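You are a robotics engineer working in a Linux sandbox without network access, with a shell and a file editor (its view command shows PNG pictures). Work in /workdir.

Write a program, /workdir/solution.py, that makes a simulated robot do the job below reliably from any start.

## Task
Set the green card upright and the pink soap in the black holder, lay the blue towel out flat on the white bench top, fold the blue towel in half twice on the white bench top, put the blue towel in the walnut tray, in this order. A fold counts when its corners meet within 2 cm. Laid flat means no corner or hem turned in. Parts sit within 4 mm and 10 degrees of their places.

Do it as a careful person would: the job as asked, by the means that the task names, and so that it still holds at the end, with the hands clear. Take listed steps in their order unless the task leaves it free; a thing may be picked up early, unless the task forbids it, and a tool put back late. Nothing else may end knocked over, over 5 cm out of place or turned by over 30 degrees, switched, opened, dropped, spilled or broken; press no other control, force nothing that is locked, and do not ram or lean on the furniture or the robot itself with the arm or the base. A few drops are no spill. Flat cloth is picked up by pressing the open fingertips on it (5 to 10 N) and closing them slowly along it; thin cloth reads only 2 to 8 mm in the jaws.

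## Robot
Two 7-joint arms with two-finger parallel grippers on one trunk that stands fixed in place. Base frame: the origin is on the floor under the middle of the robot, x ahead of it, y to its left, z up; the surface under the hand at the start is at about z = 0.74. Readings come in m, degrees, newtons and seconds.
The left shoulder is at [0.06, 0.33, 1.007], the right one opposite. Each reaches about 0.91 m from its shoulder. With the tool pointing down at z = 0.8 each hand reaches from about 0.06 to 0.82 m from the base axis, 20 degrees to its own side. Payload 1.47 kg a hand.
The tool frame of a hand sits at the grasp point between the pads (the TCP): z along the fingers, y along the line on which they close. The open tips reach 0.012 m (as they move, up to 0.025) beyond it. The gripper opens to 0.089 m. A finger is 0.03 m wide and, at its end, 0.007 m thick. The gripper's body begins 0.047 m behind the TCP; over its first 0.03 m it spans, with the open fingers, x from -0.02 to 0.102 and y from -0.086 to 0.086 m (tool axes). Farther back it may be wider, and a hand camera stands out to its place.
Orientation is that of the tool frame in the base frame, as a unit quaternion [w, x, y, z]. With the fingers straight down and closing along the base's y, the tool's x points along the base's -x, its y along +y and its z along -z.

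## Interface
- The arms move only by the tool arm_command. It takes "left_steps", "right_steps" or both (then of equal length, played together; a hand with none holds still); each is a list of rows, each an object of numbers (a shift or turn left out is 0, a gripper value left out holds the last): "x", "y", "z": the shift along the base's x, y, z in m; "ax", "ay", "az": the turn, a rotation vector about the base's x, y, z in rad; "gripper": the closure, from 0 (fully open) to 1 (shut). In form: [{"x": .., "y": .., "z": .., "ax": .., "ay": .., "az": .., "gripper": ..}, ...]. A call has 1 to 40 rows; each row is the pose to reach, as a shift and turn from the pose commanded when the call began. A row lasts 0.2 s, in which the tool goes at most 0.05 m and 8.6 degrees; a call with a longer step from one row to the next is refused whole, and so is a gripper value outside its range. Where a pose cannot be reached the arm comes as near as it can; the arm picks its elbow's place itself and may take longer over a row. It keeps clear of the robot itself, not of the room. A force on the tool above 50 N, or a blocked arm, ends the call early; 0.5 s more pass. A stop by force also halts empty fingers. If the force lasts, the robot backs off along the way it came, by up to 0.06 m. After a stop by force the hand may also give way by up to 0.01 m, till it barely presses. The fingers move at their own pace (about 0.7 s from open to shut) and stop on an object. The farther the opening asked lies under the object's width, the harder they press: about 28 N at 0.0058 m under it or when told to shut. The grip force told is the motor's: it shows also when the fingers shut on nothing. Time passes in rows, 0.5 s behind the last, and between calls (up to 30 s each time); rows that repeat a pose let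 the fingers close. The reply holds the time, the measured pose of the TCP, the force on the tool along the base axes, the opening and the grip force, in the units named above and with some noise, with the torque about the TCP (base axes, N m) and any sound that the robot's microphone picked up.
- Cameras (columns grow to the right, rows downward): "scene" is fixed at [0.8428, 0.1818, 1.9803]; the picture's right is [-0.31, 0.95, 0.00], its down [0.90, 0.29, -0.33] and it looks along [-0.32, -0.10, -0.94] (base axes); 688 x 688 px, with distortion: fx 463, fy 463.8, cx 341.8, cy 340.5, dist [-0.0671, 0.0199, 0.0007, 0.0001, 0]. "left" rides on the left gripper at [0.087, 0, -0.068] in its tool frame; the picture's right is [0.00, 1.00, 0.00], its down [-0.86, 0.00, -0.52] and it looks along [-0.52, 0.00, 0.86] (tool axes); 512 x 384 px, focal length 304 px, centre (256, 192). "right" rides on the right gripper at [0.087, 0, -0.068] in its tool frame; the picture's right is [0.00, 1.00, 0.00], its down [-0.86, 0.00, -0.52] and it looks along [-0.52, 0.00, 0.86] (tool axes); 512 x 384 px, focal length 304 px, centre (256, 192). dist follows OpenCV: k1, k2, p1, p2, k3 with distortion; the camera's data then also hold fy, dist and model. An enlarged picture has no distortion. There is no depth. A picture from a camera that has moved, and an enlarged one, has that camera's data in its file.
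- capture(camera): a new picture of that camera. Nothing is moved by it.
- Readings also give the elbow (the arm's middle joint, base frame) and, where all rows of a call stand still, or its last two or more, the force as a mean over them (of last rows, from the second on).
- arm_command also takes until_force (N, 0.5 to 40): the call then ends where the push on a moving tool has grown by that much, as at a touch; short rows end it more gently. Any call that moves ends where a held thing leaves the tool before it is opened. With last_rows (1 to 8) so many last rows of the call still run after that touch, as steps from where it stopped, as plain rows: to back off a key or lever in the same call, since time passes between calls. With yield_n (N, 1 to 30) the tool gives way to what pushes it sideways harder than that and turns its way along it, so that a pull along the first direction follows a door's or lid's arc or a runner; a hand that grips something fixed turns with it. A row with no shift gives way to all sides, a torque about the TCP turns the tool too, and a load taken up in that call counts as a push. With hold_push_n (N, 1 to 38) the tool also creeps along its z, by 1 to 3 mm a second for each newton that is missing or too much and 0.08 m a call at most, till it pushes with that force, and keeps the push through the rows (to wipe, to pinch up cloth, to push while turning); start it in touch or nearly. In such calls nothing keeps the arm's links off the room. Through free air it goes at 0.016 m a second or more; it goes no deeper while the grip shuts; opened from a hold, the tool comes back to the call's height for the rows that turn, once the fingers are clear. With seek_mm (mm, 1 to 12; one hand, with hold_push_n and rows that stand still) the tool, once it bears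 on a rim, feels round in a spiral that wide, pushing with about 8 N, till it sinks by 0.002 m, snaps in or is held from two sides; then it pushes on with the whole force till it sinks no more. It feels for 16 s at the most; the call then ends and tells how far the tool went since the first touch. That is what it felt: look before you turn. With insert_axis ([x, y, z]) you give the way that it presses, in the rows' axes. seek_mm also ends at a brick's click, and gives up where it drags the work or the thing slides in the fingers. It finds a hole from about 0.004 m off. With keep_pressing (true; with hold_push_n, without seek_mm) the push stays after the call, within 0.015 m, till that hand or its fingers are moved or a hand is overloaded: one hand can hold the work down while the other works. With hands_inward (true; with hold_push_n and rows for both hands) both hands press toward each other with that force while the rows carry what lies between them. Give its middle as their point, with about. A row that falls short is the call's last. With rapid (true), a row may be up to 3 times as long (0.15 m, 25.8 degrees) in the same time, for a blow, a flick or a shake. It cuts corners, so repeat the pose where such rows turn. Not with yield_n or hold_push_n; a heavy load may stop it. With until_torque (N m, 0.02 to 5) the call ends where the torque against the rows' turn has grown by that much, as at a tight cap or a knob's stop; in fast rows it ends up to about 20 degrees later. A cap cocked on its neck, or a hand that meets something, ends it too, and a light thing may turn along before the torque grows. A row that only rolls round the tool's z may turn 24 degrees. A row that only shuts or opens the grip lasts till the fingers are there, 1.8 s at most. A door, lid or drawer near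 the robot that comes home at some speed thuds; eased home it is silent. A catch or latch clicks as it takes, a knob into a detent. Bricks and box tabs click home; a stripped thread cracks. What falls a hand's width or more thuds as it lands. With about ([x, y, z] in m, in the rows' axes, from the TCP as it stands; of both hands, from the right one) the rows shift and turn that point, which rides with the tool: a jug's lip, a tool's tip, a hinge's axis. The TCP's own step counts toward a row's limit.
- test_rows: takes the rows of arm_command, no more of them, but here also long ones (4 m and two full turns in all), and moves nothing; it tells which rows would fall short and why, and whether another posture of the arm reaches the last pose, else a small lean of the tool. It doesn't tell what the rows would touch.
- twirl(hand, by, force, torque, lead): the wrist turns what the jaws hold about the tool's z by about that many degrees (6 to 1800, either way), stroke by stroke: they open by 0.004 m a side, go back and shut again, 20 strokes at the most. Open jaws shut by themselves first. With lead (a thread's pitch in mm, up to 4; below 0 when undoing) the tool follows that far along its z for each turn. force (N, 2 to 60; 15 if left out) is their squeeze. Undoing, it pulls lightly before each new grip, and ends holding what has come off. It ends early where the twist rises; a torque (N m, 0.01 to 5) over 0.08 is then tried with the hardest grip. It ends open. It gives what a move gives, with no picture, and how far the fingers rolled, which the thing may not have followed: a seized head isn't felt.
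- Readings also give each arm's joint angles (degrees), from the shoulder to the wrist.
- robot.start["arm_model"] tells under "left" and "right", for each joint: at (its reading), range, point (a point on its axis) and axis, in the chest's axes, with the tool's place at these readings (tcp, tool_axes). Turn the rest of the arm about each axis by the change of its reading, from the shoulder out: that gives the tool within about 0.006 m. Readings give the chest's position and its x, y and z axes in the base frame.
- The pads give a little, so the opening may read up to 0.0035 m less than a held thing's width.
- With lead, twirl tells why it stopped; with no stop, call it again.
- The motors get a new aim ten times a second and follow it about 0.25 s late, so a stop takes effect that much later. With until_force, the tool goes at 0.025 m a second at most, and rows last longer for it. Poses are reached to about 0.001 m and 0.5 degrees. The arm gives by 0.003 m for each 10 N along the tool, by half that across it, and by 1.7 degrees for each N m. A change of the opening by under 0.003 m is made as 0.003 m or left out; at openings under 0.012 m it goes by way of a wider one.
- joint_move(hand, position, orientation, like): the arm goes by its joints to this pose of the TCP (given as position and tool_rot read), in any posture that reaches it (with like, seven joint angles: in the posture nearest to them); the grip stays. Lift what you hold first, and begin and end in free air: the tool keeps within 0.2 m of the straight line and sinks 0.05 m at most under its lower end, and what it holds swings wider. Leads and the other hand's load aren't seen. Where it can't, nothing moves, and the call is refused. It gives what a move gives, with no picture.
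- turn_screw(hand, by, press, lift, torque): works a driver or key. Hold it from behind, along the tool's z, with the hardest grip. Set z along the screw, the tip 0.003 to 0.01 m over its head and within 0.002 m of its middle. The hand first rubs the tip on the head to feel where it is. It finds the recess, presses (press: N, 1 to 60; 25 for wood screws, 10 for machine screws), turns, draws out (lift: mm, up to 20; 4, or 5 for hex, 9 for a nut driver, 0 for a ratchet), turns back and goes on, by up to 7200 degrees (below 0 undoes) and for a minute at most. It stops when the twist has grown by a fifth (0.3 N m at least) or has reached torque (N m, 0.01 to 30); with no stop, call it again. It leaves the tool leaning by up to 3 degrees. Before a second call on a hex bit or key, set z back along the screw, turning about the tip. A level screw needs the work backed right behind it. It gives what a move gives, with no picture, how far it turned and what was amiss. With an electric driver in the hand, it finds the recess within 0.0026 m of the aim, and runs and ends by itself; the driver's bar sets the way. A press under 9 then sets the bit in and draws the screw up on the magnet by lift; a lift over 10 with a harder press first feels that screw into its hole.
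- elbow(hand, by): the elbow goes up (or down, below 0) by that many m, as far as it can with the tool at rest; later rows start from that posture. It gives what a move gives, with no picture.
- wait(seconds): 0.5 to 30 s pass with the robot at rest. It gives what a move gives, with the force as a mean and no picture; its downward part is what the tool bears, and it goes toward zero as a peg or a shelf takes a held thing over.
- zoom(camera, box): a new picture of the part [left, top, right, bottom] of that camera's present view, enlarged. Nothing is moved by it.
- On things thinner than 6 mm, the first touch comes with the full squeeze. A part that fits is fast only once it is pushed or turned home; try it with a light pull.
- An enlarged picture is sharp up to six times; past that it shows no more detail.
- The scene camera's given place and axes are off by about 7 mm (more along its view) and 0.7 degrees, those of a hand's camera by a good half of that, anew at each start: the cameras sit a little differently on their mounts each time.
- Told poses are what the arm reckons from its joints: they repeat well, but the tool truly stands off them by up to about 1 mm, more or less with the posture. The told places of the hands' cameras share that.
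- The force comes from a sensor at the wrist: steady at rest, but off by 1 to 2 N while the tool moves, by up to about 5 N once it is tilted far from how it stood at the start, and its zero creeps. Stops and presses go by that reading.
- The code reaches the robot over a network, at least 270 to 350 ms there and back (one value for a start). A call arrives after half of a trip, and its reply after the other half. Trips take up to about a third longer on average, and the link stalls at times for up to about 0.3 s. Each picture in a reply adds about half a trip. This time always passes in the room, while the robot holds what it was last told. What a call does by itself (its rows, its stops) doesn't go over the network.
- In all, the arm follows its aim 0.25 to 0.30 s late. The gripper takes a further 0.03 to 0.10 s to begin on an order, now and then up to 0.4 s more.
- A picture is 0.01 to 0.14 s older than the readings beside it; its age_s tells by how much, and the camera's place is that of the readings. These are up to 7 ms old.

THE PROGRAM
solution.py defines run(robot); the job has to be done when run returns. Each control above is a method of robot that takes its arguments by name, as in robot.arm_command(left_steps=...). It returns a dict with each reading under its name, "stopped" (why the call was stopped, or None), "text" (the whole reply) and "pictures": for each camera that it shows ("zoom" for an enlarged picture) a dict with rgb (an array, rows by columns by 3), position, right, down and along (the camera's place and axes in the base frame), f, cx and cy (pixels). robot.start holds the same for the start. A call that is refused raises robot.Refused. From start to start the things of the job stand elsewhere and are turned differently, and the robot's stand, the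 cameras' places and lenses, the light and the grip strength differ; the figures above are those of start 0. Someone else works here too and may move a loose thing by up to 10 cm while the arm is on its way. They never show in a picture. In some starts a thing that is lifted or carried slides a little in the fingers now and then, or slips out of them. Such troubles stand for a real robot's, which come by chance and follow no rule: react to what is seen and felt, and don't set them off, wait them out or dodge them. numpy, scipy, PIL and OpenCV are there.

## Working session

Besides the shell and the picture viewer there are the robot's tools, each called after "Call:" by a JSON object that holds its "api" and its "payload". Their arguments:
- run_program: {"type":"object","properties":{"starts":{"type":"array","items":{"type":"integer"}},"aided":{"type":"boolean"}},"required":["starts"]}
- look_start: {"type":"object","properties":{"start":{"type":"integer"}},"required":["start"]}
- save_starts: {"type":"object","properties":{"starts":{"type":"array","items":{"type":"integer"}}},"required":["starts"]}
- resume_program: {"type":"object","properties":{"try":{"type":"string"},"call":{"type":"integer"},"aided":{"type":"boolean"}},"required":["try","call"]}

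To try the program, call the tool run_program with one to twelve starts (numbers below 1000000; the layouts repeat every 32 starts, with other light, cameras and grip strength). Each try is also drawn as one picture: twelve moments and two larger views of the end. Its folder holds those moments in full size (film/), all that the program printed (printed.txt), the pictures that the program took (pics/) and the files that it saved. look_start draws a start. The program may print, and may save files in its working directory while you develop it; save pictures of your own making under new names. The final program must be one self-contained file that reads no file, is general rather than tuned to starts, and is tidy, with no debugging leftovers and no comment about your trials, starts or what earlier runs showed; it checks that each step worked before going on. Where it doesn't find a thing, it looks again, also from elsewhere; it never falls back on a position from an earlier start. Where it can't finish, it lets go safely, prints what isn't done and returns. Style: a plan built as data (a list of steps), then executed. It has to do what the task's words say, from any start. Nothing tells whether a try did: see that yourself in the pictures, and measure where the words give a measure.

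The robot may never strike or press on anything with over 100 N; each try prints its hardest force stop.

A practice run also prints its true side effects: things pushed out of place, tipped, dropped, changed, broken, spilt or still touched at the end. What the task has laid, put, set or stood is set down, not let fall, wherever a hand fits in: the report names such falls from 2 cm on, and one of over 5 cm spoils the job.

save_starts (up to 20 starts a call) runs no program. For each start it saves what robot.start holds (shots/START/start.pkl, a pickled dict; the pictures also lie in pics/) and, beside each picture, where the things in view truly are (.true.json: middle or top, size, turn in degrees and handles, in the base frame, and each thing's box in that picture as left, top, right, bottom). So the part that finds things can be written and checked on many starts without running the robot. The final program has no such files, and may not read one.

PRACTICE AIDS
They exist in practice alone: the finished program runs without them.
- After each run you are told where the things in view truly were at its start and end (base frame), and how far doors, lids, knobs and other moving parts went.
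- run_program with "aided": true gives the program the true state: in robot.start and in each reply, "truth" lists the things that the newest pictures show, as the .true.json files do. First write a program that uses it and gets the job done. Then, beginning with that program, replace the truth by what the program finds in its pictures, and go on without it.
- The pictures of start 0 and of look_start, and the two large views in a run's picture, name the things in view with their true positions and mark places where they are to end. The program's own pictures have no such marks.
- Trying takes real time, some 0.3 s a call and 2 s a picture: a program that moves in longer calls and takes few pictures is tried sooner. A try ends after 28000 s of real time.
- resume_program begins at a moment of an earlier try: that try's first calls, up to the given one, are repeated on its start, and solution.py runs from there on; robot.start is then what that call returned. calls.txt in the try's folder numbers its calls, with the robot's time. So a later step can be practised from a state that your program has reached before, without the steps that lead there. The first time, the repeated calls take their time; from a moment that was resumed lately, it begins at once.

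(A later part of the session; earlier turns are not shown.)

```bash
cd /workdir; cat lg.sh; W=230 ./lg.sh 087
```

```text
#!/bin/bash
# lg.sh RUN [starts]
r=$1; shift
for d in runs/${r}_start*; do s=${d##*start}; if [ $# -gt 0 ] && ! [[ " $* " == *" $s "* ]]; then continue; fi; echo "== $s"; grep -v -E '^(in hand|   err|lowered|true up)' $d/log.txt | sed -E 's/F=\[[^]]*\] //g; s/ +/ /g; s/; the commanded.*one//' | cut -c1-${W:-170}; done
== 57
resumed /workdir/runs/048_start57/ck_92.pkl
[212 rt2] CK 92 STEP 4 fold the blue towel in half
[212 rt5] look 94 area 0.99 open 0.99 | 0.0 #2 d2 | 0.0 #1 d7 | 0.2 #0 d6 | 0.3 #3 d2
 close 96 left doubt 0.1 moved [-2. 9.] #0 d1.1
 close 97 right doubt 0.0 moved [-6. 2.] #1 d1.4
[227.8 rt43] pinched lean [0, 0] l: p=[0.349 0.153 0.743] o=0.0082 r: p=[ 0.347 -0.105 0.743] o=0.0082
 close 102 left doubt 0.1 moved [-1. 12.] #3 d2.8
 close 103 right doubt 0.0 moved [ 3. -3.] #2 d2.2
[239.3 rt85] over lean [[-0.0, 0.0], [0.0, 0.0]] l: p=[0.582 0.157 0.758] o=0.0062 r: p=[ 0.589 -0.104 0.757] o=0.0066
 survey {'tray': [568, -334], 'soap': [456, 341], 'card': [451, 394], 'lder': [454, 365]}
[251 rt106] look 113 area 0.51 open 0.52 | 0.3 #2 d214 | 1.6 #0 d217
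 sides [295.7 212.3 300.3 214. ] filled 1.042 yaw 1 [0.516 0.017]
[251 rt106] TRUE top-base L,R [[-6, 8], [6, 13]] z [11, 13, 3, 3] open 0.52
[251 rt107] CK 114 STEP 5 fold the blue towel in half again
[251 rt108] look 115 area 0.51 open 0.52 | 0.1 #2 d213 | 0.8 #0 d216 | 5.9 #2 d4
 second fold (np.float64(6.473182121667689), ('left', 'right'), 0, {'left': 180, 'right': 180})
 close 118 left doubt 0.0 moved [-6. 3.] #2 d219.0
 close 119 right doubt 5.0 moved [-1. 0.] #2 d0.6
[274.2 rt147] pinched lean [14, 14] l: p=[ 0.435 -0.088 0.745] o=0.0109 r: p=[ 0.603 -0.088 0.745] o=0.0082
 close 123 left doubt 2.7 moved [-5. 4.] #0 d219.8
 close 124 right doubt 5.9 moved [-0. 5.] #0 d1.4
[280.3 rt170] over lean [[1.0, -0.0], [2.0, 2.0]] l: p=[0.441 0.116 0.801] o=0.0109 r: p=[0.611 0.114 0.8 ] o=0.0066
 survey {'tray': [568, -334], 'soap': [456, 341], 'card': [451, 394], 'lder': [454, 365]}
[294 rt190] look 135 area 0.26 open 0.27 | 0.3 #2 d257 | 0.3 #2 d136
 sides [139.1 216.6 141.2 225.3] filled 1.103 yaw -1 [0.519 0.091]
[294 rt190] TRUE layers [[0, 0], [-6, 8], [5, -1], [2, -16]] z [3, 10, 13, 21] # [3, 0, 1, 2] SPREAD 25.3 open 0.27 top 0.775
FAILED fold the blue towel in half again
[294 rt193] look 137 area 0.27 open 0.27 | 0.0 #2 d135 | 0.6 #2 d257
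 sides [139.1 216.7 144.4 225.8] filled 1.099 yaw -1 [0.519 0.092]
[294 rt193] TRUE layers [[0, 0], [-6, 8], [5, -1], [2, -16]] z [3, 10, 13, 21] # [3, 0, 1, 2] SPREAD 25.3 open 0.27 top 0.775
[294 rt196] look 139 area 0.27 open 0.27 | 0.0 #2 d135 | 0.7 #2 d257
 flat? [-152. -219. -149. -211. -261. -264.] 0.985 1.101
[294 rt196] TRUE layers [[0, 0], [-6, 8], [5, -1], [2, -16]] z [3, 10, 13, 21] # [3, 0, 1, 2] SPREAD 25.3 open 0.27 top 0.775
[294 rt197] CK 140 STEP 3 lay the blue towel out flat
 flat site 0.03 [0.57 0.02] 0
[294 rt199] look 141 area 0.27 open 0.27 | 0.1 #2 d134 | 0.5 #2 d257
 close 143 right doubt 3.0 moved [-4. 3.] #2 d131.8
[311.2 rt218] pinched lean [0] l: p=[0.3 0.52 1. ] o=0.0402 r: p=[0.61 0.046 0.752] o=0.0148
[323 rt259] look 149 area 0.18 open 0.25 | 0.6 #3 d129
 second 3.9 [3.9 4. ]
 close 151 left doubt 2.2 moved [-5. -4.] #3 d124.2
[335.9 rt303] pinched lean [2] l: p=[ 0.679 -0.015 0.746] o=0.0125 r: p=[ 0.765 -0.185 0.78 ] o=0.0094
[344.4 rt334] stretched 0.226 stopped in row 5 (right hand): the force on the tool changed by as muc l: p=[0.277 0.128 1.2 ] o=0.0121 r: p=[ 0.275 -0.098 1.201] o=0.0094
 survey {'tray': [568, -334], 'soap': [456, 341], 'card': [450, 394], 'lder': [454, 365]}
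[359 rt361] look 163 area 0.22 open 0.23 | 3.0 #0 d30 | 4.9 #3 d204 | 5.8 #2 d59
 flat? [ -39. -289. -53. -390. -245. -295.] 0.985 1.311
[359 rt361] TRUE top-base L,R [[-17, 25], [-38, -18]] z [17, 3, 3, 27] open 0.23
FAILED lay the blue towel out flat
[359 rt362] CK 164 STEP 3 lay the blue towel out flat
 flat site 0.03 [0.57 0.02] 0
[359 rt363] look 165 area 0.22 open 0.23 | 3.0 #0 d30 | 3.9 #2 d59
 close 167 left doubt 3.1 moved [-4. 7.] #0 d30.5
[375.6 rt378] pinched lean [0] l: p=[ 0.617 -0.041 0.748] o=0.0086 r: p=[ 0.299 -0.52 1.001] o=0.0398
[387 rt403] look 173 area 0.27 open 0.3 | 3.5 #3 d6
 second 9.2 [9.8 9.2]
 close 175 right doubt 2.6 moved [-2. 5.] #3 d1.1
[397.6 rt429] pinched lean [0] l: p=[0.35 0.291 0.781] o=0.0066 r: p=[0.451 0.069 0.745] o=0.0062
[409.4 rt461] stretched 0.362 stopped in row 16 (left hand): the force on the tool changed by as muc l: p=[0.276 0.197 1.2 ] o=0.0062 r: p=[ 0.275 -0.165 1.2 ] o=0.0047
 wide site [1.16, 'right', 1.0, 0.27]
[425 rt501] look 185 area 0.27 open 0.3 | 4.5 #1 d25
 second 13.4 [13.4 38.9]
 close 187 left doubt 5.0 moved [-3. 1.] #1 d27.9
[435.6 rt534] pinched lean [0] l: p=[0.615 0.165 0.751] o=0.0086 r: p=[ 0.568 -0.14 0.763] o=0.0047
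[446.0 rt565] stretched 0.446 stopped in row 18 (right hand): the force on the tool changed by as mu l: p=[0.274 0.239 1.2 ] o=0.0074 r: p=[ 0.274 -0.207 1.2 ] o=0.0051
 wide site [1.19, 'right', -1.0, 0.34]
[461 rt605] look 198 area 0.45 open 0.47 | 0.1 #2 d5
 second 0.6 [2.4 0.6]
 close 200 left doubt 0.2 moved [-3. 3.] #2 d1.2
[472.0 rt630] pinched lean [0] l: p=[ 0.569 -0.093 0.743] o=0.0055 r: p=[ 0.345 -0.164 0.763] o=0.0051
[481.1 rt656] stretched 0.231 stopped in row 4 (right hand): the force on the tool changed by as muc l: p=[0.275 0.131 1.2 ] o=0.0051 r: p=[ 0.276 -0.1 1.2 ] o=0.0047
 survey {'tray': [568, -334], 'soap': [456, 341], 'card': [451, 394], 'lder': [454, 365]}
[496 rt688] look 212 area 0.98 open 0.97 | 0.0 #0 d7 | 0.0 #2 d4 | 0.0 #1 d7 | 0.1 #3 d3
 flat? [ 3. -9. -8. 4. -2. -5.] 0.985 1.019
 TRUE open 0.97 top 0.753
[496 rt688] CK 212 STEP 4 fold the blue towel in half
[496 rt689] look 213 area 0.98 open 0.97 | 0.0 #0 d7 | 0.0 #2 d4 | 0.1 #1 d7 | 0.2 #3 d3
 close 215 left doubt 0.0 moved [-2. 8.] #1 d2.0
 close 216 right doubt 0.0 moved [-6. 1.] #0 d2.4
[513.9 rt721] pinched lean [0, 0] l: p=[0.378 0.136 0.743] o=0.0055 r: p=[ 0.378 -0.122 0.743] o=0.0082
 close 221 left doubt 0.0 moved [ 2. 16.] #2 d2.4
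 close 222 right doubt 0.5 moved [15. 3.] #3 d7.4
[525.6 rt755] over lean [[-0.0, 0.0], [-0.0, -0.0]] l: p=[0.584 0.144 0.758] o=0.0051 r: p=[ 0.595 -0.114 0.758] o=0.0066
 survey {'tray': [568, -334], 'soap': [456, 341], 'card': [450, 394], 'lder': [454, 365]}
[538 rt774] look 232 area 0.51 open 0.52 | 0.0 #2 d4 | 0.3 #3 d211 | 0.6 #1 d217
 sides [294. 210.1 300.4 214.3] filled 1.051 yaw 1 [0.521 0.006]
[538 rt774] TRUE top-base L,R [[-1, 9], [9, 12]] z [11, 11, 3, 9] open 0.52
[538 rt775] CK 233 STEP 5 fold the blue towel in half again
[538 rt776] look 234 area 0.51 open 0.52 | 0.2 #3 d211 | 0.3 #1 d217 | 0.3 #2 d5
 second fold (np.float64(6.638317667570718), ('left', 'right'), 0, {'left': 180, 'right': 180})
 close 237 left doubt 0.7 moved [-2. 4.] #3 d211.9
 close 238 right doubt 6.5 moved [-1. 1.] #3 d0.3
[562.4 rt815] pinched lean [14, 14] l: p=[ 0.445 -0.099 0.744] o=0.014 r: p=[ 0.606 -0.099 0.744] o=0.0074
 close 242 left doubt 2.0 moved [-6. 4.] #1 d221.7
 close 243 right doubt 3.3 moved [-0. 7.] #1 d2.6
[569.7 rt839] over lean [[1.0, 0.0], [2.0, 2.0]] l: p=[0.457 0.105 0.8 ] o=0.0137 r: p=[0.618 0.106 0.8 ] o=0.0062
 survey {'tray': [568, -334], 'soap': [456, 341], 'card': [450, 394], 'lder': [454, 365]}
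[585 rt858] look 254 area 0.27 open 0.27 | 0.0 #3 d136 | 1.2 #3 d256 | 5.2 #1 d218 | 5.4 #0 d6
 sides [128.3 215. 144.1 230. ] filled 1.140 yaw -2 [0.525 0.081]
[585 rt858] TRUE layers [[0, 0], [-1, 9], [16, -3], [11, -19]] z [3, 9, 11, 19] # [2, 1, 0, 3] SPREAD 30.1 open 0.27 top 0.778
FAILED fold the blue towel in half again
[585 rt861] look 256 area 0.27 open 0.27 | 0.1 #3 d134 | 1.0 #3 d256 | 4.5 #1 d218 | 6.0 #0 d5
 sides [128.8 216.5 143.9 231.7] filled 1.140 yaw -2 [0.525 0.082]
[585 rt861] TRUE layers [[0, 0], [-1, 9], [16, -3], [11, -19]] z [3, 9, 11, 19] # [2, 1, 0, 3] SPREAD 30.1 open 0.27 top 0.778
[585 rt863] look 258 area 0.27 open 0.27 | 0.2 #3 d134 | 1.2 #3 d256 | 5.1 #1 d218 | 5.5 #0 d4
 flat? [-164. -219. -149. -203. -262. -262.] 0.985 1.141
[585 rt863] TRUE layers [[0, 0], [-1, 9], [16, -3], [11, -19]] z [3, 9, 11, 19] # [2, 1, 0, 3] SPREAD 30.1 open 0.27 top 0.778
[585 rt865] CK 259 STEP 3 lay the blue towel out flat
 flat site 0.03 [0.57 0.02] 0
[585 rt866] look 260 area 0.27 open 0.27 | 0.2 #3 d134 | 1.1 #3 d256 | 5.2 #1 d218 | 5.6 #0 d3
 close 262 right doubt 3.0 moved [-4. 2.] #3 d132.2
[602.9 rt889] pinched lean [0] l: p=[0.3 0.52 1. ] o=0.0398 r: p=[0.612 0.032 0.753] o=0.0133
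[617 rt933] look 269 area 0.10 open 0.19 | 2.5 #2 d28 | 2.9 #1 d117
 second 17.9 [80.2 17.9]
[629 rt966] look 272 area 0.16 open 0.23 | 4.0 #2 d3
 second 99 []
[642 rt1001] look 276 area 0.18 open 0.24 | 0.3 #1 d140 | 2.3 #2 d4
 second 3.2 [3.2 3.7]
 close 278 left doubt 0.1 moved [-2. 2.] #1 d141.6
[653.1 rt1032] pinched lean [0] l: p=[ 0.671 -0.019 0.746] o=0.0133 r: p=[ 0.765 -0.186 0.78 ] o=0.0086
[662.2 rt1064] stretched 0.237 stopped in row 6 (left hand): the force on the tool changed by as much l: p=[0.275 0.134 1.199] o=0.0117 r: p=[ 0.276 -0.103 1.2 ] o=0.0086
 survey {'tray': [568, -334], 'soap': [456, 341], 'card': [450, 394], 'lder': [454, 365]}
[681 rt1114] look 291 area 0.28 open 0.28 | 3.2 #2 d198
 flat? [ 5. -322. 2. -429. -234. -224.] 0.985 1.967
[681 rt1114] TRUE top-base L,R [[1, 30], [-52, 13]] z [24, 10, 27, 8] open 0.28
FAILED lay the blue towel out flat
[681 rt1115] CK 292 STEP 3 lay the blue towel out flat
 flat site 0.03 [0.57 0.02] 0
[681 rt1117] look 293 area 0.28 open 0.28
 close 295 right doubt 5.4 moved [-4. 4.] #3 d1.0
[695.6 rt1141] pinched lean [0] l: p=[0.3 0.52 1. ] o=0.0398 r: p=[ 0.714 -0.125 0.75 ] o=0.007
[707 rt1186] look 301 area 0.18 open 0.22 | 3.5 #3 d186
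 second 9.6 [9.6 9.9]
 close 303 left doubt 0.9 moved [-7. -4.] #3 d186.3
[718.6 rt1223] pinched lean [0] l: p=[0.629 0.025 0.748] o=0.0129 r: p=[ 0.766 -0.185 0.78 ] o=0.0047
[728.1 rt1255] stretched 0.296 stopped in row 8 (left hand): the force on the tool changed by as much l: p=[0.275 0.164 1.2 ] o=0.0121 r: p=[ 0.275 -0.132 1.2 ] o=0.0043
 wide site [0.45, 'left', -1.0, 0.29]
[743 rt1300] look 314 area 0.51 open 0.52 | 0.1 #3 d5 | 6.0 #0 d8
 second 2.4 [34.2 2.4]
 close 316 right doubt 0.0 moved [-2. 5.] #3 d0.2
[754.5 rt1330] pinched lean [5] l: p=[0.372 0.191 0.763] o=0.0121 r: p=[0.63 0.118 0.744] o=0.0051
[764.5 rt1364] stretched 0.304 stopped in row 8 (left hand): the force on the tool changed by as much l: p=[0.275 0.168 1.199] o=0.0121 r: p=[ 0.275 -0.136 1.2 ] o=0.0051
 wide site [0.38, 'right', 1.0, 0.29]
[780 rt1413] look 326 area 0.66 open 0.69 | 0.6 #0 d7 | 0.7 #1 d3
 second 6.1 [ 6.1 7.8 42.3 42.7]
 close 328 left doubt 0.2 moved [-3. 7.] #0 d0.7
[790.9 rt1444] pinched lean [0] l: p=[0.394 0.138 0.743] o=0.0059 r: p=[ 0.573 -0.142 0.762] o=0.0051
[800.6 rt1472] stretched 0.411 stopped in row 12 (left hand): the force on the tool changed by as muc l: p=[0.276 0.221 1.2 ] o=0.0047 r: p=[ 0.276 -0.19 1.2 ] o=0.0051
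 wide site [0.82, 'right', 1.0, 0.27]
[816 rt1521] look 338 area 0.75 open 0.81 | 0.0 #0 d4 | 0.0 #1 d4 | 0.4 #2 d7
 second 0.5 [ 2.2 0.5 10.2 31.9 12.1 14.3]
 close 340 left doubt 0.1 moved [-1. 1.] #0 d2.4
[831.8 rt1564] pinched lean [5] l: p=[0.727 0.08 0.744] o=0.0062 r: p=[ 0.567 -0.14 0.763] o=0.0051
[842.7 rt1597] stretched 0.416 stopped in row 19 (left hand): the force on the tool changed by as muc l: p=[0.275 0.224 1.2 ] o=0.0027 r: p=[ 0.275 -0.192 1.2 ] o=0.0051
 wide site [0.84, 'right', 1.0, 0.27]
[857 rt1644] look 350 area 0.58 open 0.72 | 0.7 #0 d3 | 3.9 #1 d4
 second 1.7 [ 3.4 1.7 14. 12.5]
 close 352 left doubt 0.0 moved [-0. 3.] #0 d0.5
[872.5 rt1688] pinched lean [0] l: p=[0.701 0.088 0.746] o=0.0027 r: p=[ 0.569 -0.141 0.762] o=0.0051
[884.2 rt1721] stretched 0.418 stopped in row 20 (left hand): the force on the tool changed by as muc l: p=[0.277 0.225 1.2 ] o=0.0027 r: p=[ 0.274 -0.194 1.2 ] o=0.0051
 wide site [0.85, 'right', 1.0, 0.27]
[899 rt1764] look 362 area 0.57 open 0.71 | 2.0 #0 d5 | 4.7 #0 d50
 second 4.5 [ 6. 4.5 11.9 11.3]
 close 364 left doubt 0.8 moved [-0. 4.] #0 d1.6
[910.6 rt1796] pinched lean [0] l: p=[0.692 0.083 0.749] o=0.0055 r: p=[ 0.569 -0.141 0.762] o=0.0051
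[922.3 rt1831] stretched 0.409 stopped in row 20 (left hand): the force on the tool changed by as muc l: p=[0.277 0.22 1.199] o=0.0051 r: p=[ 0.274 -0.189 1.2 ] o=0.0051
 wide site [0.81, 'right', 1.0, 0.27]
[939 rt1881] look 375 area 0.60 open 0.77 | 0.0 #1 d2 | 0.6 #0 d6
 second 1.6 [ 6.3 16.8 3.4 1.6]
 close 377 left doubt 3.5 moved [0. 4.] #0 d2.9
[955.5 rt1922] pinched lean [0] l: p=[0.713 0.08 0.743] o=0.0086 r: p=[ 0.569 -0.141 0.763] o=0.0051
TROUBLE no short hem of the towel could be taken
 survey {'tray': [568, -334], 'soap': [456, 341], 'card': [451, 394], 'lder': [454, 365]}
[974 rt1962] look 389 area 0.42 open 0.42 | 0.6 #0 d7 | 1.0 #2 d54 | 1.3 #1 d3 | 2.6 #3 d4
 flat? [-117. -249. -2. -263. -241. -233.] 0.985 1.366
[974 rt1962] TRUE top-base L,R [[20, 290], [41, 220]] z [3, 14, 3, 3] open 0.42
FAILED lay the blue towel out flat
[974 rt1963] CK 390 STEP 3 lay the blue towel out flat
 flat site 0.03 [0.57 0.02] 0
[974 rt1965] look 391 area 0.42 open 0.42 | 0.9 #0 d7 | 1.0 #2 d54 | 1.3 #1 d3 | 2.4 #3 d4
 close 393 right doubt 3.5 moved [-3. 4.] #0 d2.1
[989.3 rt1983] pinched lean [0] l: p=[0.301 0.519 0.999] o=0.0406 r: p=[0.601 0.105 0.756] o=0.0086
[1001 rt2011] look 399 area 0.26 open 0.31 | 0.1 #2 d4 | 5.1 #3 d24
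 second 5.2 [6.6 5.2]
 close 401 left doubt 0.0 moved [-4. 6.] #2 d3.6
[1016.9 rt2040] pinched lean [0] l: p=[0.58 0.099 0.743] o=0.0082 r: p=[ 0.766 -0.186 0.78 ] o=0.0059
[1028.5 rt2066] stretched 0.467 stopped in row 17 (left hand): the force on the tool changed by as muc l: p=[0.275 0.249 1.2 ] o=0.0066 r: p=[ 0.276 -0.218 1.2 ] o=0.0059
 wide site [0.75, 'left', -1.0, 0.34]
[1051 rt2113] look 413 area 0.34 open 0.36 | 0.4 #1 d5 | 5.0 #0 d6 | 5.3 #3 d87
 second 5.3 [ 5.3 6.9 16.7 14.8]
 close 415 right doubt 0.2 moved [-3. 3.] #1 d1.1
[1062.3 rt2136] pinched lean [0] l: p=[0.345 0.176 0.763] o=0.0066 r: p=[ 0.525 -0.102 0.743] o=0.0059
[1071.0 rt2165] stretched 0.390 stopped in row 10 (left hand): the force on the tool changed by as muc l: p=[0.275 0.212 1.199] o=0.0066 r: p=[ 0.274 -0.179 1.2 ] o=0.0055
 wide site [0.74, 'right', 1.0, 0.27]
[1088 rt2217] look 425 area 0.26 open 0.44
 second 99 []
[1101 rt2261] look 429 area 0.47 open 0.56 | 0.1 #2 d6
 second 4.9 [4.9 6.4]
 close 432 left doubt 0.1 moved [-4. 5.] #2 d0.7
[1115.0 rt2301] pinched lean [0] l: p=[ 0.486 -0.05 0.743] o=0.0051 r: p=[ 0.766 -0.186 0.78 ] o=0.0039
[1126.0 rt2337] stretched 0.399 stopped in row 13 (left hand): the force on the tool changed by as muc l: p=[0.275 0.216 1.2 ] o=0.0047 r: p=[ 0.275 -0.183 1.199] o=0.0039
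 wide site [0.78, 'right', 1.0, 0.27]
[1144 rt2389] look 443 area 0.59 open 0.7 | 0.7 #3 d4 | 4.1 #2 d4
 second 14.3 [40.7 42.6 14.7 14.3]
 close 445 left doubt 2.6 moved [-1. 0.] #2 d3.5
[1159.3 rt2428] pinched lean [16] l: p=[0.763 0.101 0.747] o=0.007 r: p=[ 0.568 -0.141 0.763] o=0.0039
< truncated lines 211-287 >
...3630] look 593 area 0.19 open 0.29 | 0.9 #3 d92 | 2.1 #3 d5
 second 2.2 [3.9 2.2 4.6 7.3]
 close 595 left doubt 6.2 moved [-3. -1.] #3 d90.4
[1585.2 rt3684] pinched lean [0] l: p=[0.704 0.106 0.748] o=0.009 r: p=[ 0.569 -0.141 0.763] o=0.0062
[1595.9 rt3730] stretched 0.415 stopped in row 18 (left hand): the force on the tool changed by as muc l: p=[0.277 0.223 1.199] o=0.0066 r: p=[ 0.275 -0.191 1.2 ] o=0.0062
 wide site [0.84, 'right', 1.0, 0.27]
[1613 rt3812] look 606 area 0.21 open 0.3 | 5.3 #3 d77
 second 99 []
[1626 rt3854] look 610 area 0.39 open 0.47 | 0.0 #2 d3 | 0.1 #3 d5
 second 2.0 [2. 2.5 6.8 7. ]
 close 612 left doubt 0.0 moved [-0. 4.] #2 d1.4
[1641.3 rt3898] pinched lean [0] l: p=[0.666 0.04 0.743] o=0.0086 r: p=[ 0.766 -0.185 0.78 ] o=0.0062
[1652.7 rt3938] stretched 0.350 stopped in row 14 (left hand): the force on the tool changed by as muc l: p=[0.276 0.19 1.2 ] o=0.007 r: p=[ 0.274 -0.16 1.2 ] o=0.0062
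 wide site [0.58, 'right', 1.0, 0.27]
[1668 rt3990] look 622 area 0.49 open 0.61 | 0.0 #3 d5
 second 6.4 [6.4 7. ]
 close 624 left doubt 0.1 moved [-1. 6.] #3 d0.9
[1679.3 rt4024] pinched lean [0] l: p=[0.529 0.197 0.743] o=0.0055 r: p=[ 0.569 -0.14 0.762] o=0.0062
[1688.9 rt4052] stretched 0.499 l: p=[0.275 0.266 1.2 ] o=0.0051 r: p=[ 0.275 -0.234 1.2 ] o=0.0062
 wide site [0.88, 'right', -1.0, 0.34]
[1705 rt4106] look 635 area 0.31 open 0.34 | 1.3 #2 d98 | 4.7 #0 d5 | 5.8 #3 d6
 second 7.3 [ 8.7 7.3 18.2 16.1]
 close 637 left doubt 3.2 moved [ 1. -4.] #2 d97.9
[1716.7 rt4136] pinched lean [0] l: p=[0.475 0.148 0.747] o=0.0066 r: p=[ 0.346 -0.164 0.762] o=0.0062
[1725.2 rt4163] stretched 0.424 stopped in row 13 (right hand): the force on the tool changed by as mu l: p=[0.275 0.228 1.2 ] o=0.0059 r: p=[ 0.275 -0.196 1.2 ] o=0.0062
 wide site [0.87, 'right', 1.0, 0.27]
[1739 rt4211] look 647 area 0.49 open 0.53 | 0.0 #0 d7 | 0.8 #2 d97 | 4.7 #3 d5
 second 2.0 [ 5.5 7.6 4.1 2. 34.8 38.1]
 close 649 left doubt 0.9 moved [-0. 4.] #2 d93.8
[1750.2 rt4243] pinched lean [4] l: p=[0.729 0.074 0.747] o=0.0133 r: p=[ 0.569 -0.141 0.762] o=0.0062
TROUBLE no short hem of the towel could be taken
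 survey {'tray': [568, -334], 'soap': [456, 341], 'card': [450, 394], 'lder': [454, 365]}
[1766 rt4290] look 660 area 0.31 open 0.32 | 1.2 #3 d86 | 3.0 #0 d5 | 5.5 #0 d74
 flat? [ -8. -269. -102. -246. -257. -212.] 0.985 1.011
[1766 rt4290] TRUE top-base L,R [[41, -210], [-131, -232]] z [3, 10, 3, 3] open 0.32
FAILED lay the blue towel out flat
[1766 rt4291] CK 661 STEP 3 lay the blue towel out flat
 flat site 0.03 [0.57 0.02] 0
[1766 rt4293] look 662 area 0.31 open 0.32 | 1.6 #3 d86 | 3.0 #0 d5 | 5.5 #0 d74
 close 664 left doubt 2.0 moved [-1. 4.] #3 d86.8
[1779.9 rt4314] pinched lean [0] l: p=[0.64 0.11 0.749] o=0.0055 r: p=[ 0.3 -0.52 1.001] o=0.0402
[1790 rt4350] look 670 area 0.35 open 0.37 | 0.0 #1 d5 | 2.9 #0 d119
 second 4.7 [ 4.7 6.2 12.4 12.5]
 close 672 right doubt 0.1 moved [-2. 2.] #1 d1.3
[1801.5 rt4393] pinched lean [0] l: p=[0.35 0.292 0.78 ] o=0.0039 r: p=[ 0.549 -0.031 0.745] o=0.0055
[1810.0 rt4420] stretched 0.402 stopped in row 6 (left hand): the force on the tool changed by as much l: p=[0.275 0.217 1.2 ] o=0.0039 r: p=[ 0.276 -0.185 1.2 ] o=0.0051
 wide site [0.79, 'right', 1.0, 0.27]
[1825 rt4469] look 682 area 0.43 open 0.55 | 3.9 #2 d96 | 5.1 #2 d6
 second 12.2 [14.1 12.2]
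 close 684 left none
[1829.9 rt4482] trouble a corner of the towel is not where it was l: p=[0.717 0.127 0.839] o=0.0495 r: p=[ 0.568 -0.14 0.763] o=0.0051
[1844 rt4525] look 688 area 0.37 open 0.42 | 0.0 #3 d6
 second 4.9 [4.9 6.7]
 close 690 left doubt 0.1 moved [-2. 6.] #3 d1.5
[1860.3 rt4568] pinched lean [0] l: p=[0.442 0.103 0.743] o=0.0082 r: p=[ 0.766 -0.185 0.78 ] o=0.0047
[1871.1 rt4599] stretched 0.500 l: p=[0.276 0.266 1.201] o=0.0066 r: p=[ 0.275 -0.234 1.2 ] o=0.0047
 wide site [0.88, 'right', -1.0, 0.34]
[1885 rt4646] look 700 area 0.41 open 0.43 | 0.6 #0 d6 | 2.1 #3 d5
 second 1.6 [ 3.2 1.6 9. 11. ]
 close 702 left doubt 0.4 moved [-3. 3.] #0 d1.9
[1901.0 rt4699] pinched lean [0] l: p=[ 0.543 -0.105 0.743] o=0.0082 r: p=[ 0.345 -0.164 0.762] o=0.0047
[1908.7 rt4723] stretched 0.224 stopped in row 4 (right hand): the force on the tool changed by as muc l: p=[0.275 0.128 1.201] o=0.0066 r: p=[ 0.275 -0.096 1.2 ] o=0.0047
 survey {'tray': [568, -334], 'soap': [456, 341], 'card': [450, 394], 'lder': [454, 365]}
[1928 rt4763] look 715 area 0.76 open 0.78 | 0.0 #0 d5 | 0.1 #3 d8 | 0.3 #2 d86 | 4.7 #1 d33
 flat? [-92. -3. -46. 8. -26. -40.] 0.985 1.014
 TRUE open 0.78 top 0.764
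FAILED lay the blue towel out flat
[1928 rt4763] CK 715 STEP 3 lay the blue towel out flat
 flat site 0.03 [0.57 0.02] 0
[1928 rt4764] look 716 area 0.76 open 0.78 | 0.0 #0 d5 | 0.1 #3 d8 | 0.4 #2 d86
 close 718 right doubt 0.0 moved [-5. 6.] #3 d0.9
[1942.5 rt4778] pinched lean [0] l: p=[0.3 0.52 0.999] o=0.0398 r: p=[0.359 0.122 0.743] o=0.0051
[1954 rt4811] look 724 area 0.41 open 0.46 | 0.0 #0 d6 | 0.3 #1 d83
 second 5.1 [ 5.1 6.6 6.9 17.2]
 close 726 left doubt 0.0 moved [-3. 5.] #0 d0.1
[1964.9 rt4838] pinched lean [0] l: p=[0.52 0.086 0.743] o=0.0055 r: p=[ 0.766 -0.186 0.78 ] o=0.0047
[1975.0 rt4868] stretched 0.397 stopped in row 7 (right hand): the force on the tool changed by as muc l: p=[0.275 0.215 1.2 ] o=0.0051 r: p=[ 0.276 -0.182 1.201] o=0.0051
 wide site [0.77, 'right', 1.0, 0.27]
[1992 rt4914] look 736 area 0.57 open 0.62 | 0.1 #1 d6 | 0.7 #0 d5
 second 1.9 [ 6.4 23.5 3.6 1.9]
 close 738 left doubt 0.3 moved [-2. 1.] #0 d2.4
[2003.0 rt4940] pinched lean [4] l: p=[0.723 0.07 0.745] o=0.0051 r: p=[ 0.568 -0.14 0.762] o=0.0051
[2015.0 rt4973] stretched 0.392 stopped in row 18 (right hand): the force on the tool changed by as mu l: p=[0.276 0.212 1.2 ] o=0.0051 r: p=[ 0.274 -0.18 1.2 ] o=0.0051
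 wide site [0.75, 'right', 1.0, 0.27]
[2033 rt5022] look 749 area 0.53 open 0.58 | 0.0 #1 d7 | 2.6 #0 d5
 second 5.8 [ 6.3 34.2 7.4 5.8]
 close 751 left doubt 2.0 moved [0. 4.] #0 d3.1
[2044.2 rt5052] pinched lean [5] l: p=[0.725 0.081 0.744] o=0.0062 r: p=[ 0.569 -0.141 0.761] o=0.0051
[2054.5 rt5082] stretched 0.392 stopped in row 17 (left hand): the force on the tool changed by as muc l: p=[0.277 0.213 1.2 ] o=0.0059 r: p=[ 0.276 -0.179 1.2 ] o=0.0051
 wide site [0.75, 'right', 1.0, 0.27]
[2070 rt5125] look 761 area 0.54 open 0.58 | 0.3 #1 d5 | 5.4 #0 d6
 second 6.8 [ 6.8 25.9]
 close 763 left doubt 0.0 moved [-1. 5.] #1 d0.9
[2080.9 rt5150] pinched lean [0] l: p=[0.546 0.223 0.743] o=0.0055 r: p=[ 0.567 -0.141 0.763] o=0.0051
[2092.1 rt5182] stretched 0.500 l: p=[0.276 0.266 1.2 ] o=0.0051 r: p=[ 0.275 -0.234 1.199] o=0.0051
 wide site [0.88, 'right', -1.0, 0.34]
[2108 rt5227] look 774 area 0.48 open 0.52 | 1.4 #0 d4 | 5.4 #2 d7
 second 7.2 [8.8 7.2]
 close 776 left doubt 0.2 moved [-4. -4.] #0 d5.7
[2119.6 rt5256] pinched lean [0] l: p=[0.566 0.118 0.744] o=0.0121 r: p=[ 0.345 -0.164 0.763] o=0.0051
[2127.7 rt5278] stretched 0.392 stopped in row 8 (right hand): the force on the tool changed by as muc l: p=[0.277 0.212 1.2 ] o=0.0113 r: p=[ 0.275 -0.18 1.2 ] o=0.0051
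 wide site [0.75, 'right', 1.0, 0.27]
[2144 rt5319] look 786 area 0.58 open 0.63 | 0.1 #1 d5 | 0.4 #0 d3
 second 1.3 [ 6.5 19.5 3. 1.3]
 close 788 left doubt 0.0 moved [-2. 1.] #0 d2.7
[2156.0 rt5349] pinched lean [1] l: p=[0.72 0.088 0.743] o=0.0055 r: p=[ 0.568 -0.141 0.763] o=0.0051
[2166.4 rt5380] stretched 0.392 stopped in row 17 (left hand): the force on the tool changed by as muc l: p=[0.276 0.212 1.2 ] o=0.0051 r: p=[ 0.277 -0.18 1.199] o=0.0051
 wide site [0.75, 'right', 1.0, 0.27]
[2181 rt5428] look 798 area 0.58 open 0.63 | 0.2 #1 d5 | 2.8 #0 d4
 second 6.0 [ 6.7 14.6 7.9 6. ]
 close 800 left doubt 0.2 moved [0. 5.] #0 d0.4
[2193.0 rt5458] pinched lean [0] l: p=[0.714 0.081 0.743] o=0.0059 r: p=[ 0.568 -0.141 0.763] o=0.0051
TROUBLE no short hem of the towel could be taken
 survey {'tray': [568, -334], 'soap': [456, 341], 'card': [451, 394], 'lder': [454, 365]}
[2215 rt5508] look 812 area 0.36 open 0.37 | 0.1 #1 d68 | 2.7 #3 d55 | 3.6 #0 d0 | 4.0 #2 d4
 flat? [ -91. -183. -203. -144. -179. -269.] 0.985 1.265
[2215 rt5508] TRUE top-base L,R [[231, -151], [-247, 137]] z [3, 3, 3, 28] open 0.37
FAILED lay the blue towel out flat
[2215 rt5510] CK 813 STEP 3 lay the blue towel out flat
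 flat site 0.03 [0.57 0.02] 0
[2215 rt5511] look 814 area 0.36 open 0.37 | 0.1 #0 d2 | 0.2 #1 d68 | 2.6 #3 d55 | 3.9 #2 d5
 close 816 right doubt 0.5 moved [-4. 5.] #1 d74.0
[2231.7 rt5534] pinched lean [0] l: p=[0.3 0.52 1. ] o=0.0394 r: p=[0.541 0.154 0.747] o=0.0101
[2242 rt5573] look 822 area 0.36 open 0.43 | 0.2 #3 d138 | 4.4 #3 d6 | 5.9 #0 d4
 second 5.5 [ 5.5 7. 15.2 13.8]
 close 824 left doubt 1.0 moved [-13. 10.] #3 d139.5
[2256.8 rt5620] pinched lean [0] l: p=[ 0.43 -0.017 0.746] o=0.0082 r: p=[ 0.766 -0.186 0.78 ] o=0.0097
[2266.7 rt5650] stretched 0.423 stopped in row 9 (left hand): the force on the tool changed by as much l: p=[0.276 0.228 1.201] o=0.0066 r: p=[ 0.275 -0.196 1.2 ] o=0.009
 wide site [0.87, 'right', 1.0, 0.27]
[2284 rt5700] look 835 area 0.38 open 0.44 | 1.1 #3 d5 | 3.5 #2 d129
 second 7.2 [26.3 9. 9.2 7.2]
 close 837 left doubt 5.4 moved [-3. 0.] #2 d127.1
[2294.5 rt5727] pinched lean [0] l: p=[0.712 0.072 0.748] o=0.0082 r: p=[ 0.569 -0.141 0.762] o=0.009
[2306.2 rt5764] stretched 0.414 stopped in row 20 (right hand): the force on the tool changed by as mu l: p=[0.275 0.223 1.2 ] o=0.0059 r: p=[ 0.275 -0.191 1.2 ] o=0.009
 wide site [0.84, 'right', 1.0, 0.27]
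[2321 rt5806] look 847 area 0.41 open 0.46 | 0.9 #0 d15 | 1.3 #3 d3 | 2.6 #2 d129
 second 5.5 [23.3 25.5 8.8 9.4 7.4 5.5]
 close 849 left doubt 3.2 moved [-0. 2.] #3 d127.0
[2337.0 rt5849] pinched lean [2] l: p=[0.719 0.078 0.746] o=0.0066 r: p=[ 0.568 -0.141 0.761] o=0.009
[2347.7 rt5877] stretched 0.409 stopped in row 19 (left hand): the force on the tool changed by as muc l: p=[0.274 0.219 1.2 ] o=0.0059 r: p=[ 0.275 -0.19 1.199] o=0.0086
 wide site [0.82, 'right', 1.0, 0.27]
[2366 rt5924] look 860 area 0.33 open 0.45 | 3.7 #3 d2 | 5.4 #3 d121
 second 13.6 [13.6 14.1]
 close 862 left doubt 10.7 moved [-20. 5.] #2 d2.5
[2381.4 rt5962] pinched lean [0] l: p=[0.665 0.162 0.747] o=0.0059 r: p=[ 0.569 -0.141 0.762] o=0.0086
[2390.8 rt5991] stretched 0.425 stopped in row 15 (left hand): the force on the tool changed by as muc l: p=[0.276 0.228 1.201] o=0.0047 r: p=[ 0.276 -0.197 1.2 ] o=0.0086
 wide site [0.88, 'right', 1.0, 0.27]
[2406 rt6037] look 872 area 0.20 open 0.33 | 3.8 #2 d107
 second 8.1 [ 8.1 10.6]
 close 874 left doubt 8.3 moved [-5. -2.] #2 d110.1
[2417.8 rt6071] pinched lean [0] l: p=[0.63 0.132 0.747] o=0.0121 r: p=[ 0.568 -0.141 0.762] o=0.0086
[2427.1 rt6102] stretched 0.403 stopped in row 17 (right hand): the force on the tool changed by as mu l: p=[0.275 0.217 1.2 ] o=0.0066 r: p=[ 0.274 -0.186 1.2 ] o=0.0086
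 wide site [0.79, 'right', 1.0, 0.27]
[2441 rt6149] look 884 area 0.18 open 0.31 | 5.2 #3 d59
 second 99 []
[2451 rt6180] look 887 area 0.38 open 0.46 | 0.0 #3 d5
 second 6.6 [6.6 6.9]
 close 889 left doubt 0.0 moved [-1. 5.] #3 d0.4
[2461.3 rt6205] pinched lean [0] l: p=[0.543 0.153 0.743] o=0.0055 r: p=[ 0.765 -0.185 0.781] o=0.0082
TROUBLE no short hem of the towel could be taken
 survey {'tray': [568, -334], 'soap': [456, 341], 'card': [450, 394], 'lder': [454, 365]}
[2480 rt6250] look 901 area 0.38 open 0.39 | 0.0 #0 d47 | 0.2 #2 d5 | 1.3 #1 d51
 flat? [-123. -139. -136. -210. -211. -227.] 0.985 1.186
[2480 rt6250] TRUE top-base L,R [[-209, 22], [267, 117]] z [3, 3, 3, 27] open 0.39
FAILED lay the blue towel out flat
[2480 rt6251] CK 902 STEP 3 lay the blue towel out flat
 flat site 0.03 [0.57 0.02] 0
[2480 rt6253] look 903 area 0.38 open 0.39 | 0.1 #0 d47 | 0.3 #2 d5 | 1.1 #1 d51
 close 905 left doubt 0.2 moved [-2. 6.] #2 d1.8
 close 906 right doubt 8.8 moved [-11. 16.] #1 d49.3
[2494.8 rt6271] pinched lean [0, 0] l: p=[0.482 0.139 0.743] o=0.0055 r: p=[ 0.615 -0.073 0.751] o=0.0125
[2502.9 rt6298] stretched 0.285 stopped in row 7 (left hand): the force on the tool changed by as much l: p=[0.276 0.159 1.199] o=0.0051 r: p=[ 0.276 -0.126 1.2 ] o=0.0086
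 survey {'tray': [568, -334], 'soap': [456, 341], 'card': [451, 394], 'lder': [454, 365]}
[2517 rt6334] look 918 area 0.31 open 0.32 | 1.4 #0 d21 | 2.0 #1 d77 | 2.6 #2 d93 | 3.5 #2 d23
 flat? [ -50. -263. 27. -335. -236. -204.] 0.985 1.129
[2517 rt6334] TRUE top-base L,R [[-51, -314], [-163, -133]] z [3, 3, 3, 3] open 0.32
FAILED lay the blue towel out flat
[2517 rt6335] CK 919 STEP 3 lay the blue towel out flat
 flat site 0.03 [0.57 0.02] 0
[2517 rt6337] look 920 area 0.31 open 0.32 | 1.4 #0 d21 | 1.8 #1 d76 | 2.0 #2 d91 | 5.0 #2 d22
 close 922 left doubt 3.3 moved [-5. 10.] #0 d24.5
[2532.1 rt6350] pinched lean [0] l: p=[ 0.615 -0.097 0.743] o=0.0066 r: p=[ 0.3 -0.52 1. ] o=0.0398
[2543 rt6379] look 928 area 0.32 open 0.34 | 0.1 #3 d7 | 0.4 #2 d6
 second 0.8 [3.2 0.8 5.3 6.8]
 close 930 right doubt 0.0 moved [-3. 4.] #3 d2.4
[2558.8 rt6419] pinched lean [0] l: p=[0.35 0.292 0.78 ] o=0.0066 r: p=[0.387 0.06 0.743] o=0.0082
[2571.7 rt6458] stretched 0.411 stopped in row 22 (left hand): the force on the tool changed by as muc l: p=[0.276 0.222 1.2 ] o=0.0066 r: p=[ 0.275 -0.189 1.2 ] o=0.0062
 wide site [0.82, 'right', 1.0, 0.27]
[2586 rt6498] look 940 area 0.51 open 0.66 | 1.2 #0 d13 | 4.1 #1 d35
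 second 2.9 [ 4.6 2.9 12.6 30.1]
 close 942 left none
[2591.2 rt6509] trouble a corner of the towel is not where it was l: p=[0.729 0.076 0.84 ] o=0.0499 r: p=[ 0.569 -0.14 0.762] o=0.0062
[2606 rt6544] look 946 area 0.38 open 0.44 | 5.3 #1 d5
 second 99 []
[2616 rt6570] look 949 area 0.46 open 0.54 | 0.1 #1 d5
 second 7.2 [9.7 7.2]
 close 951 left doubt 0.2 moved [-2. 6.] #1 d1.3
[2628.3 rt6599] pinched lean [0] l: p=[0.547 0.205 0.743] o=0.0047 r: p=[ 0.766 -0.186 0.78 ] o=0.0062
[2639.8 rt6631] stretched 0.496 stopped in row 14 (left hand): the force on the tool changed by as muc l: p=[0.275 0.264 1.199] o=0.0047 r: p=[ 0.274 -0.232 1.2 ] o=0.0062
 wide site [0.86, 'right', -1.0, 0.34]
[2655 rt6675] look 961 area 0.46 open 0.48 | 0.0 #0 d6 | 0.1 #2 d4
 second 0.6 [6.2 6.7 2.4 0.6]
 close 963 left doubt 0.1 moved [-2. 4.] #2 d0.5
[2667.0 rt6708] pinched lean [0] l: p=[ 0.562 -0.088 0.743] o=0.0047 r: p=[ 0.345 -0.165 0.763] o=0.0062
[2674.7 rt6735] stretched 0.234 stopped in row 5 (left hand): the force on the tool changed by as much l: p=[0.276 0.133 1.2 ] o=0.0043 r: p=[ 0.274 -0.101 1.199] o=0.0062
 survey {'tray': [568, -334], 'soap': [456, 341], 'card': [451, 394], 'lder': [454, 365]}
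[2688 rt6770] look 975 area 0.90 open 0.91 | 0.0 #2 d4 | 0.0 #0 d7 | 0.2 #1 d6 | 3.2 #3 d4
 flat? [ 2. -65. -16. 4. -29. -32.] 0.985 1.03
 TRUE open 0.91 top 0.776
FAILED lay the blue towel out flat
[2688 rt6770] END ['lay the blue towel out flat', 'fold the blue towel in half', 'fold the blue towel in half again', 'put the blue towel in the walnut tray']
```

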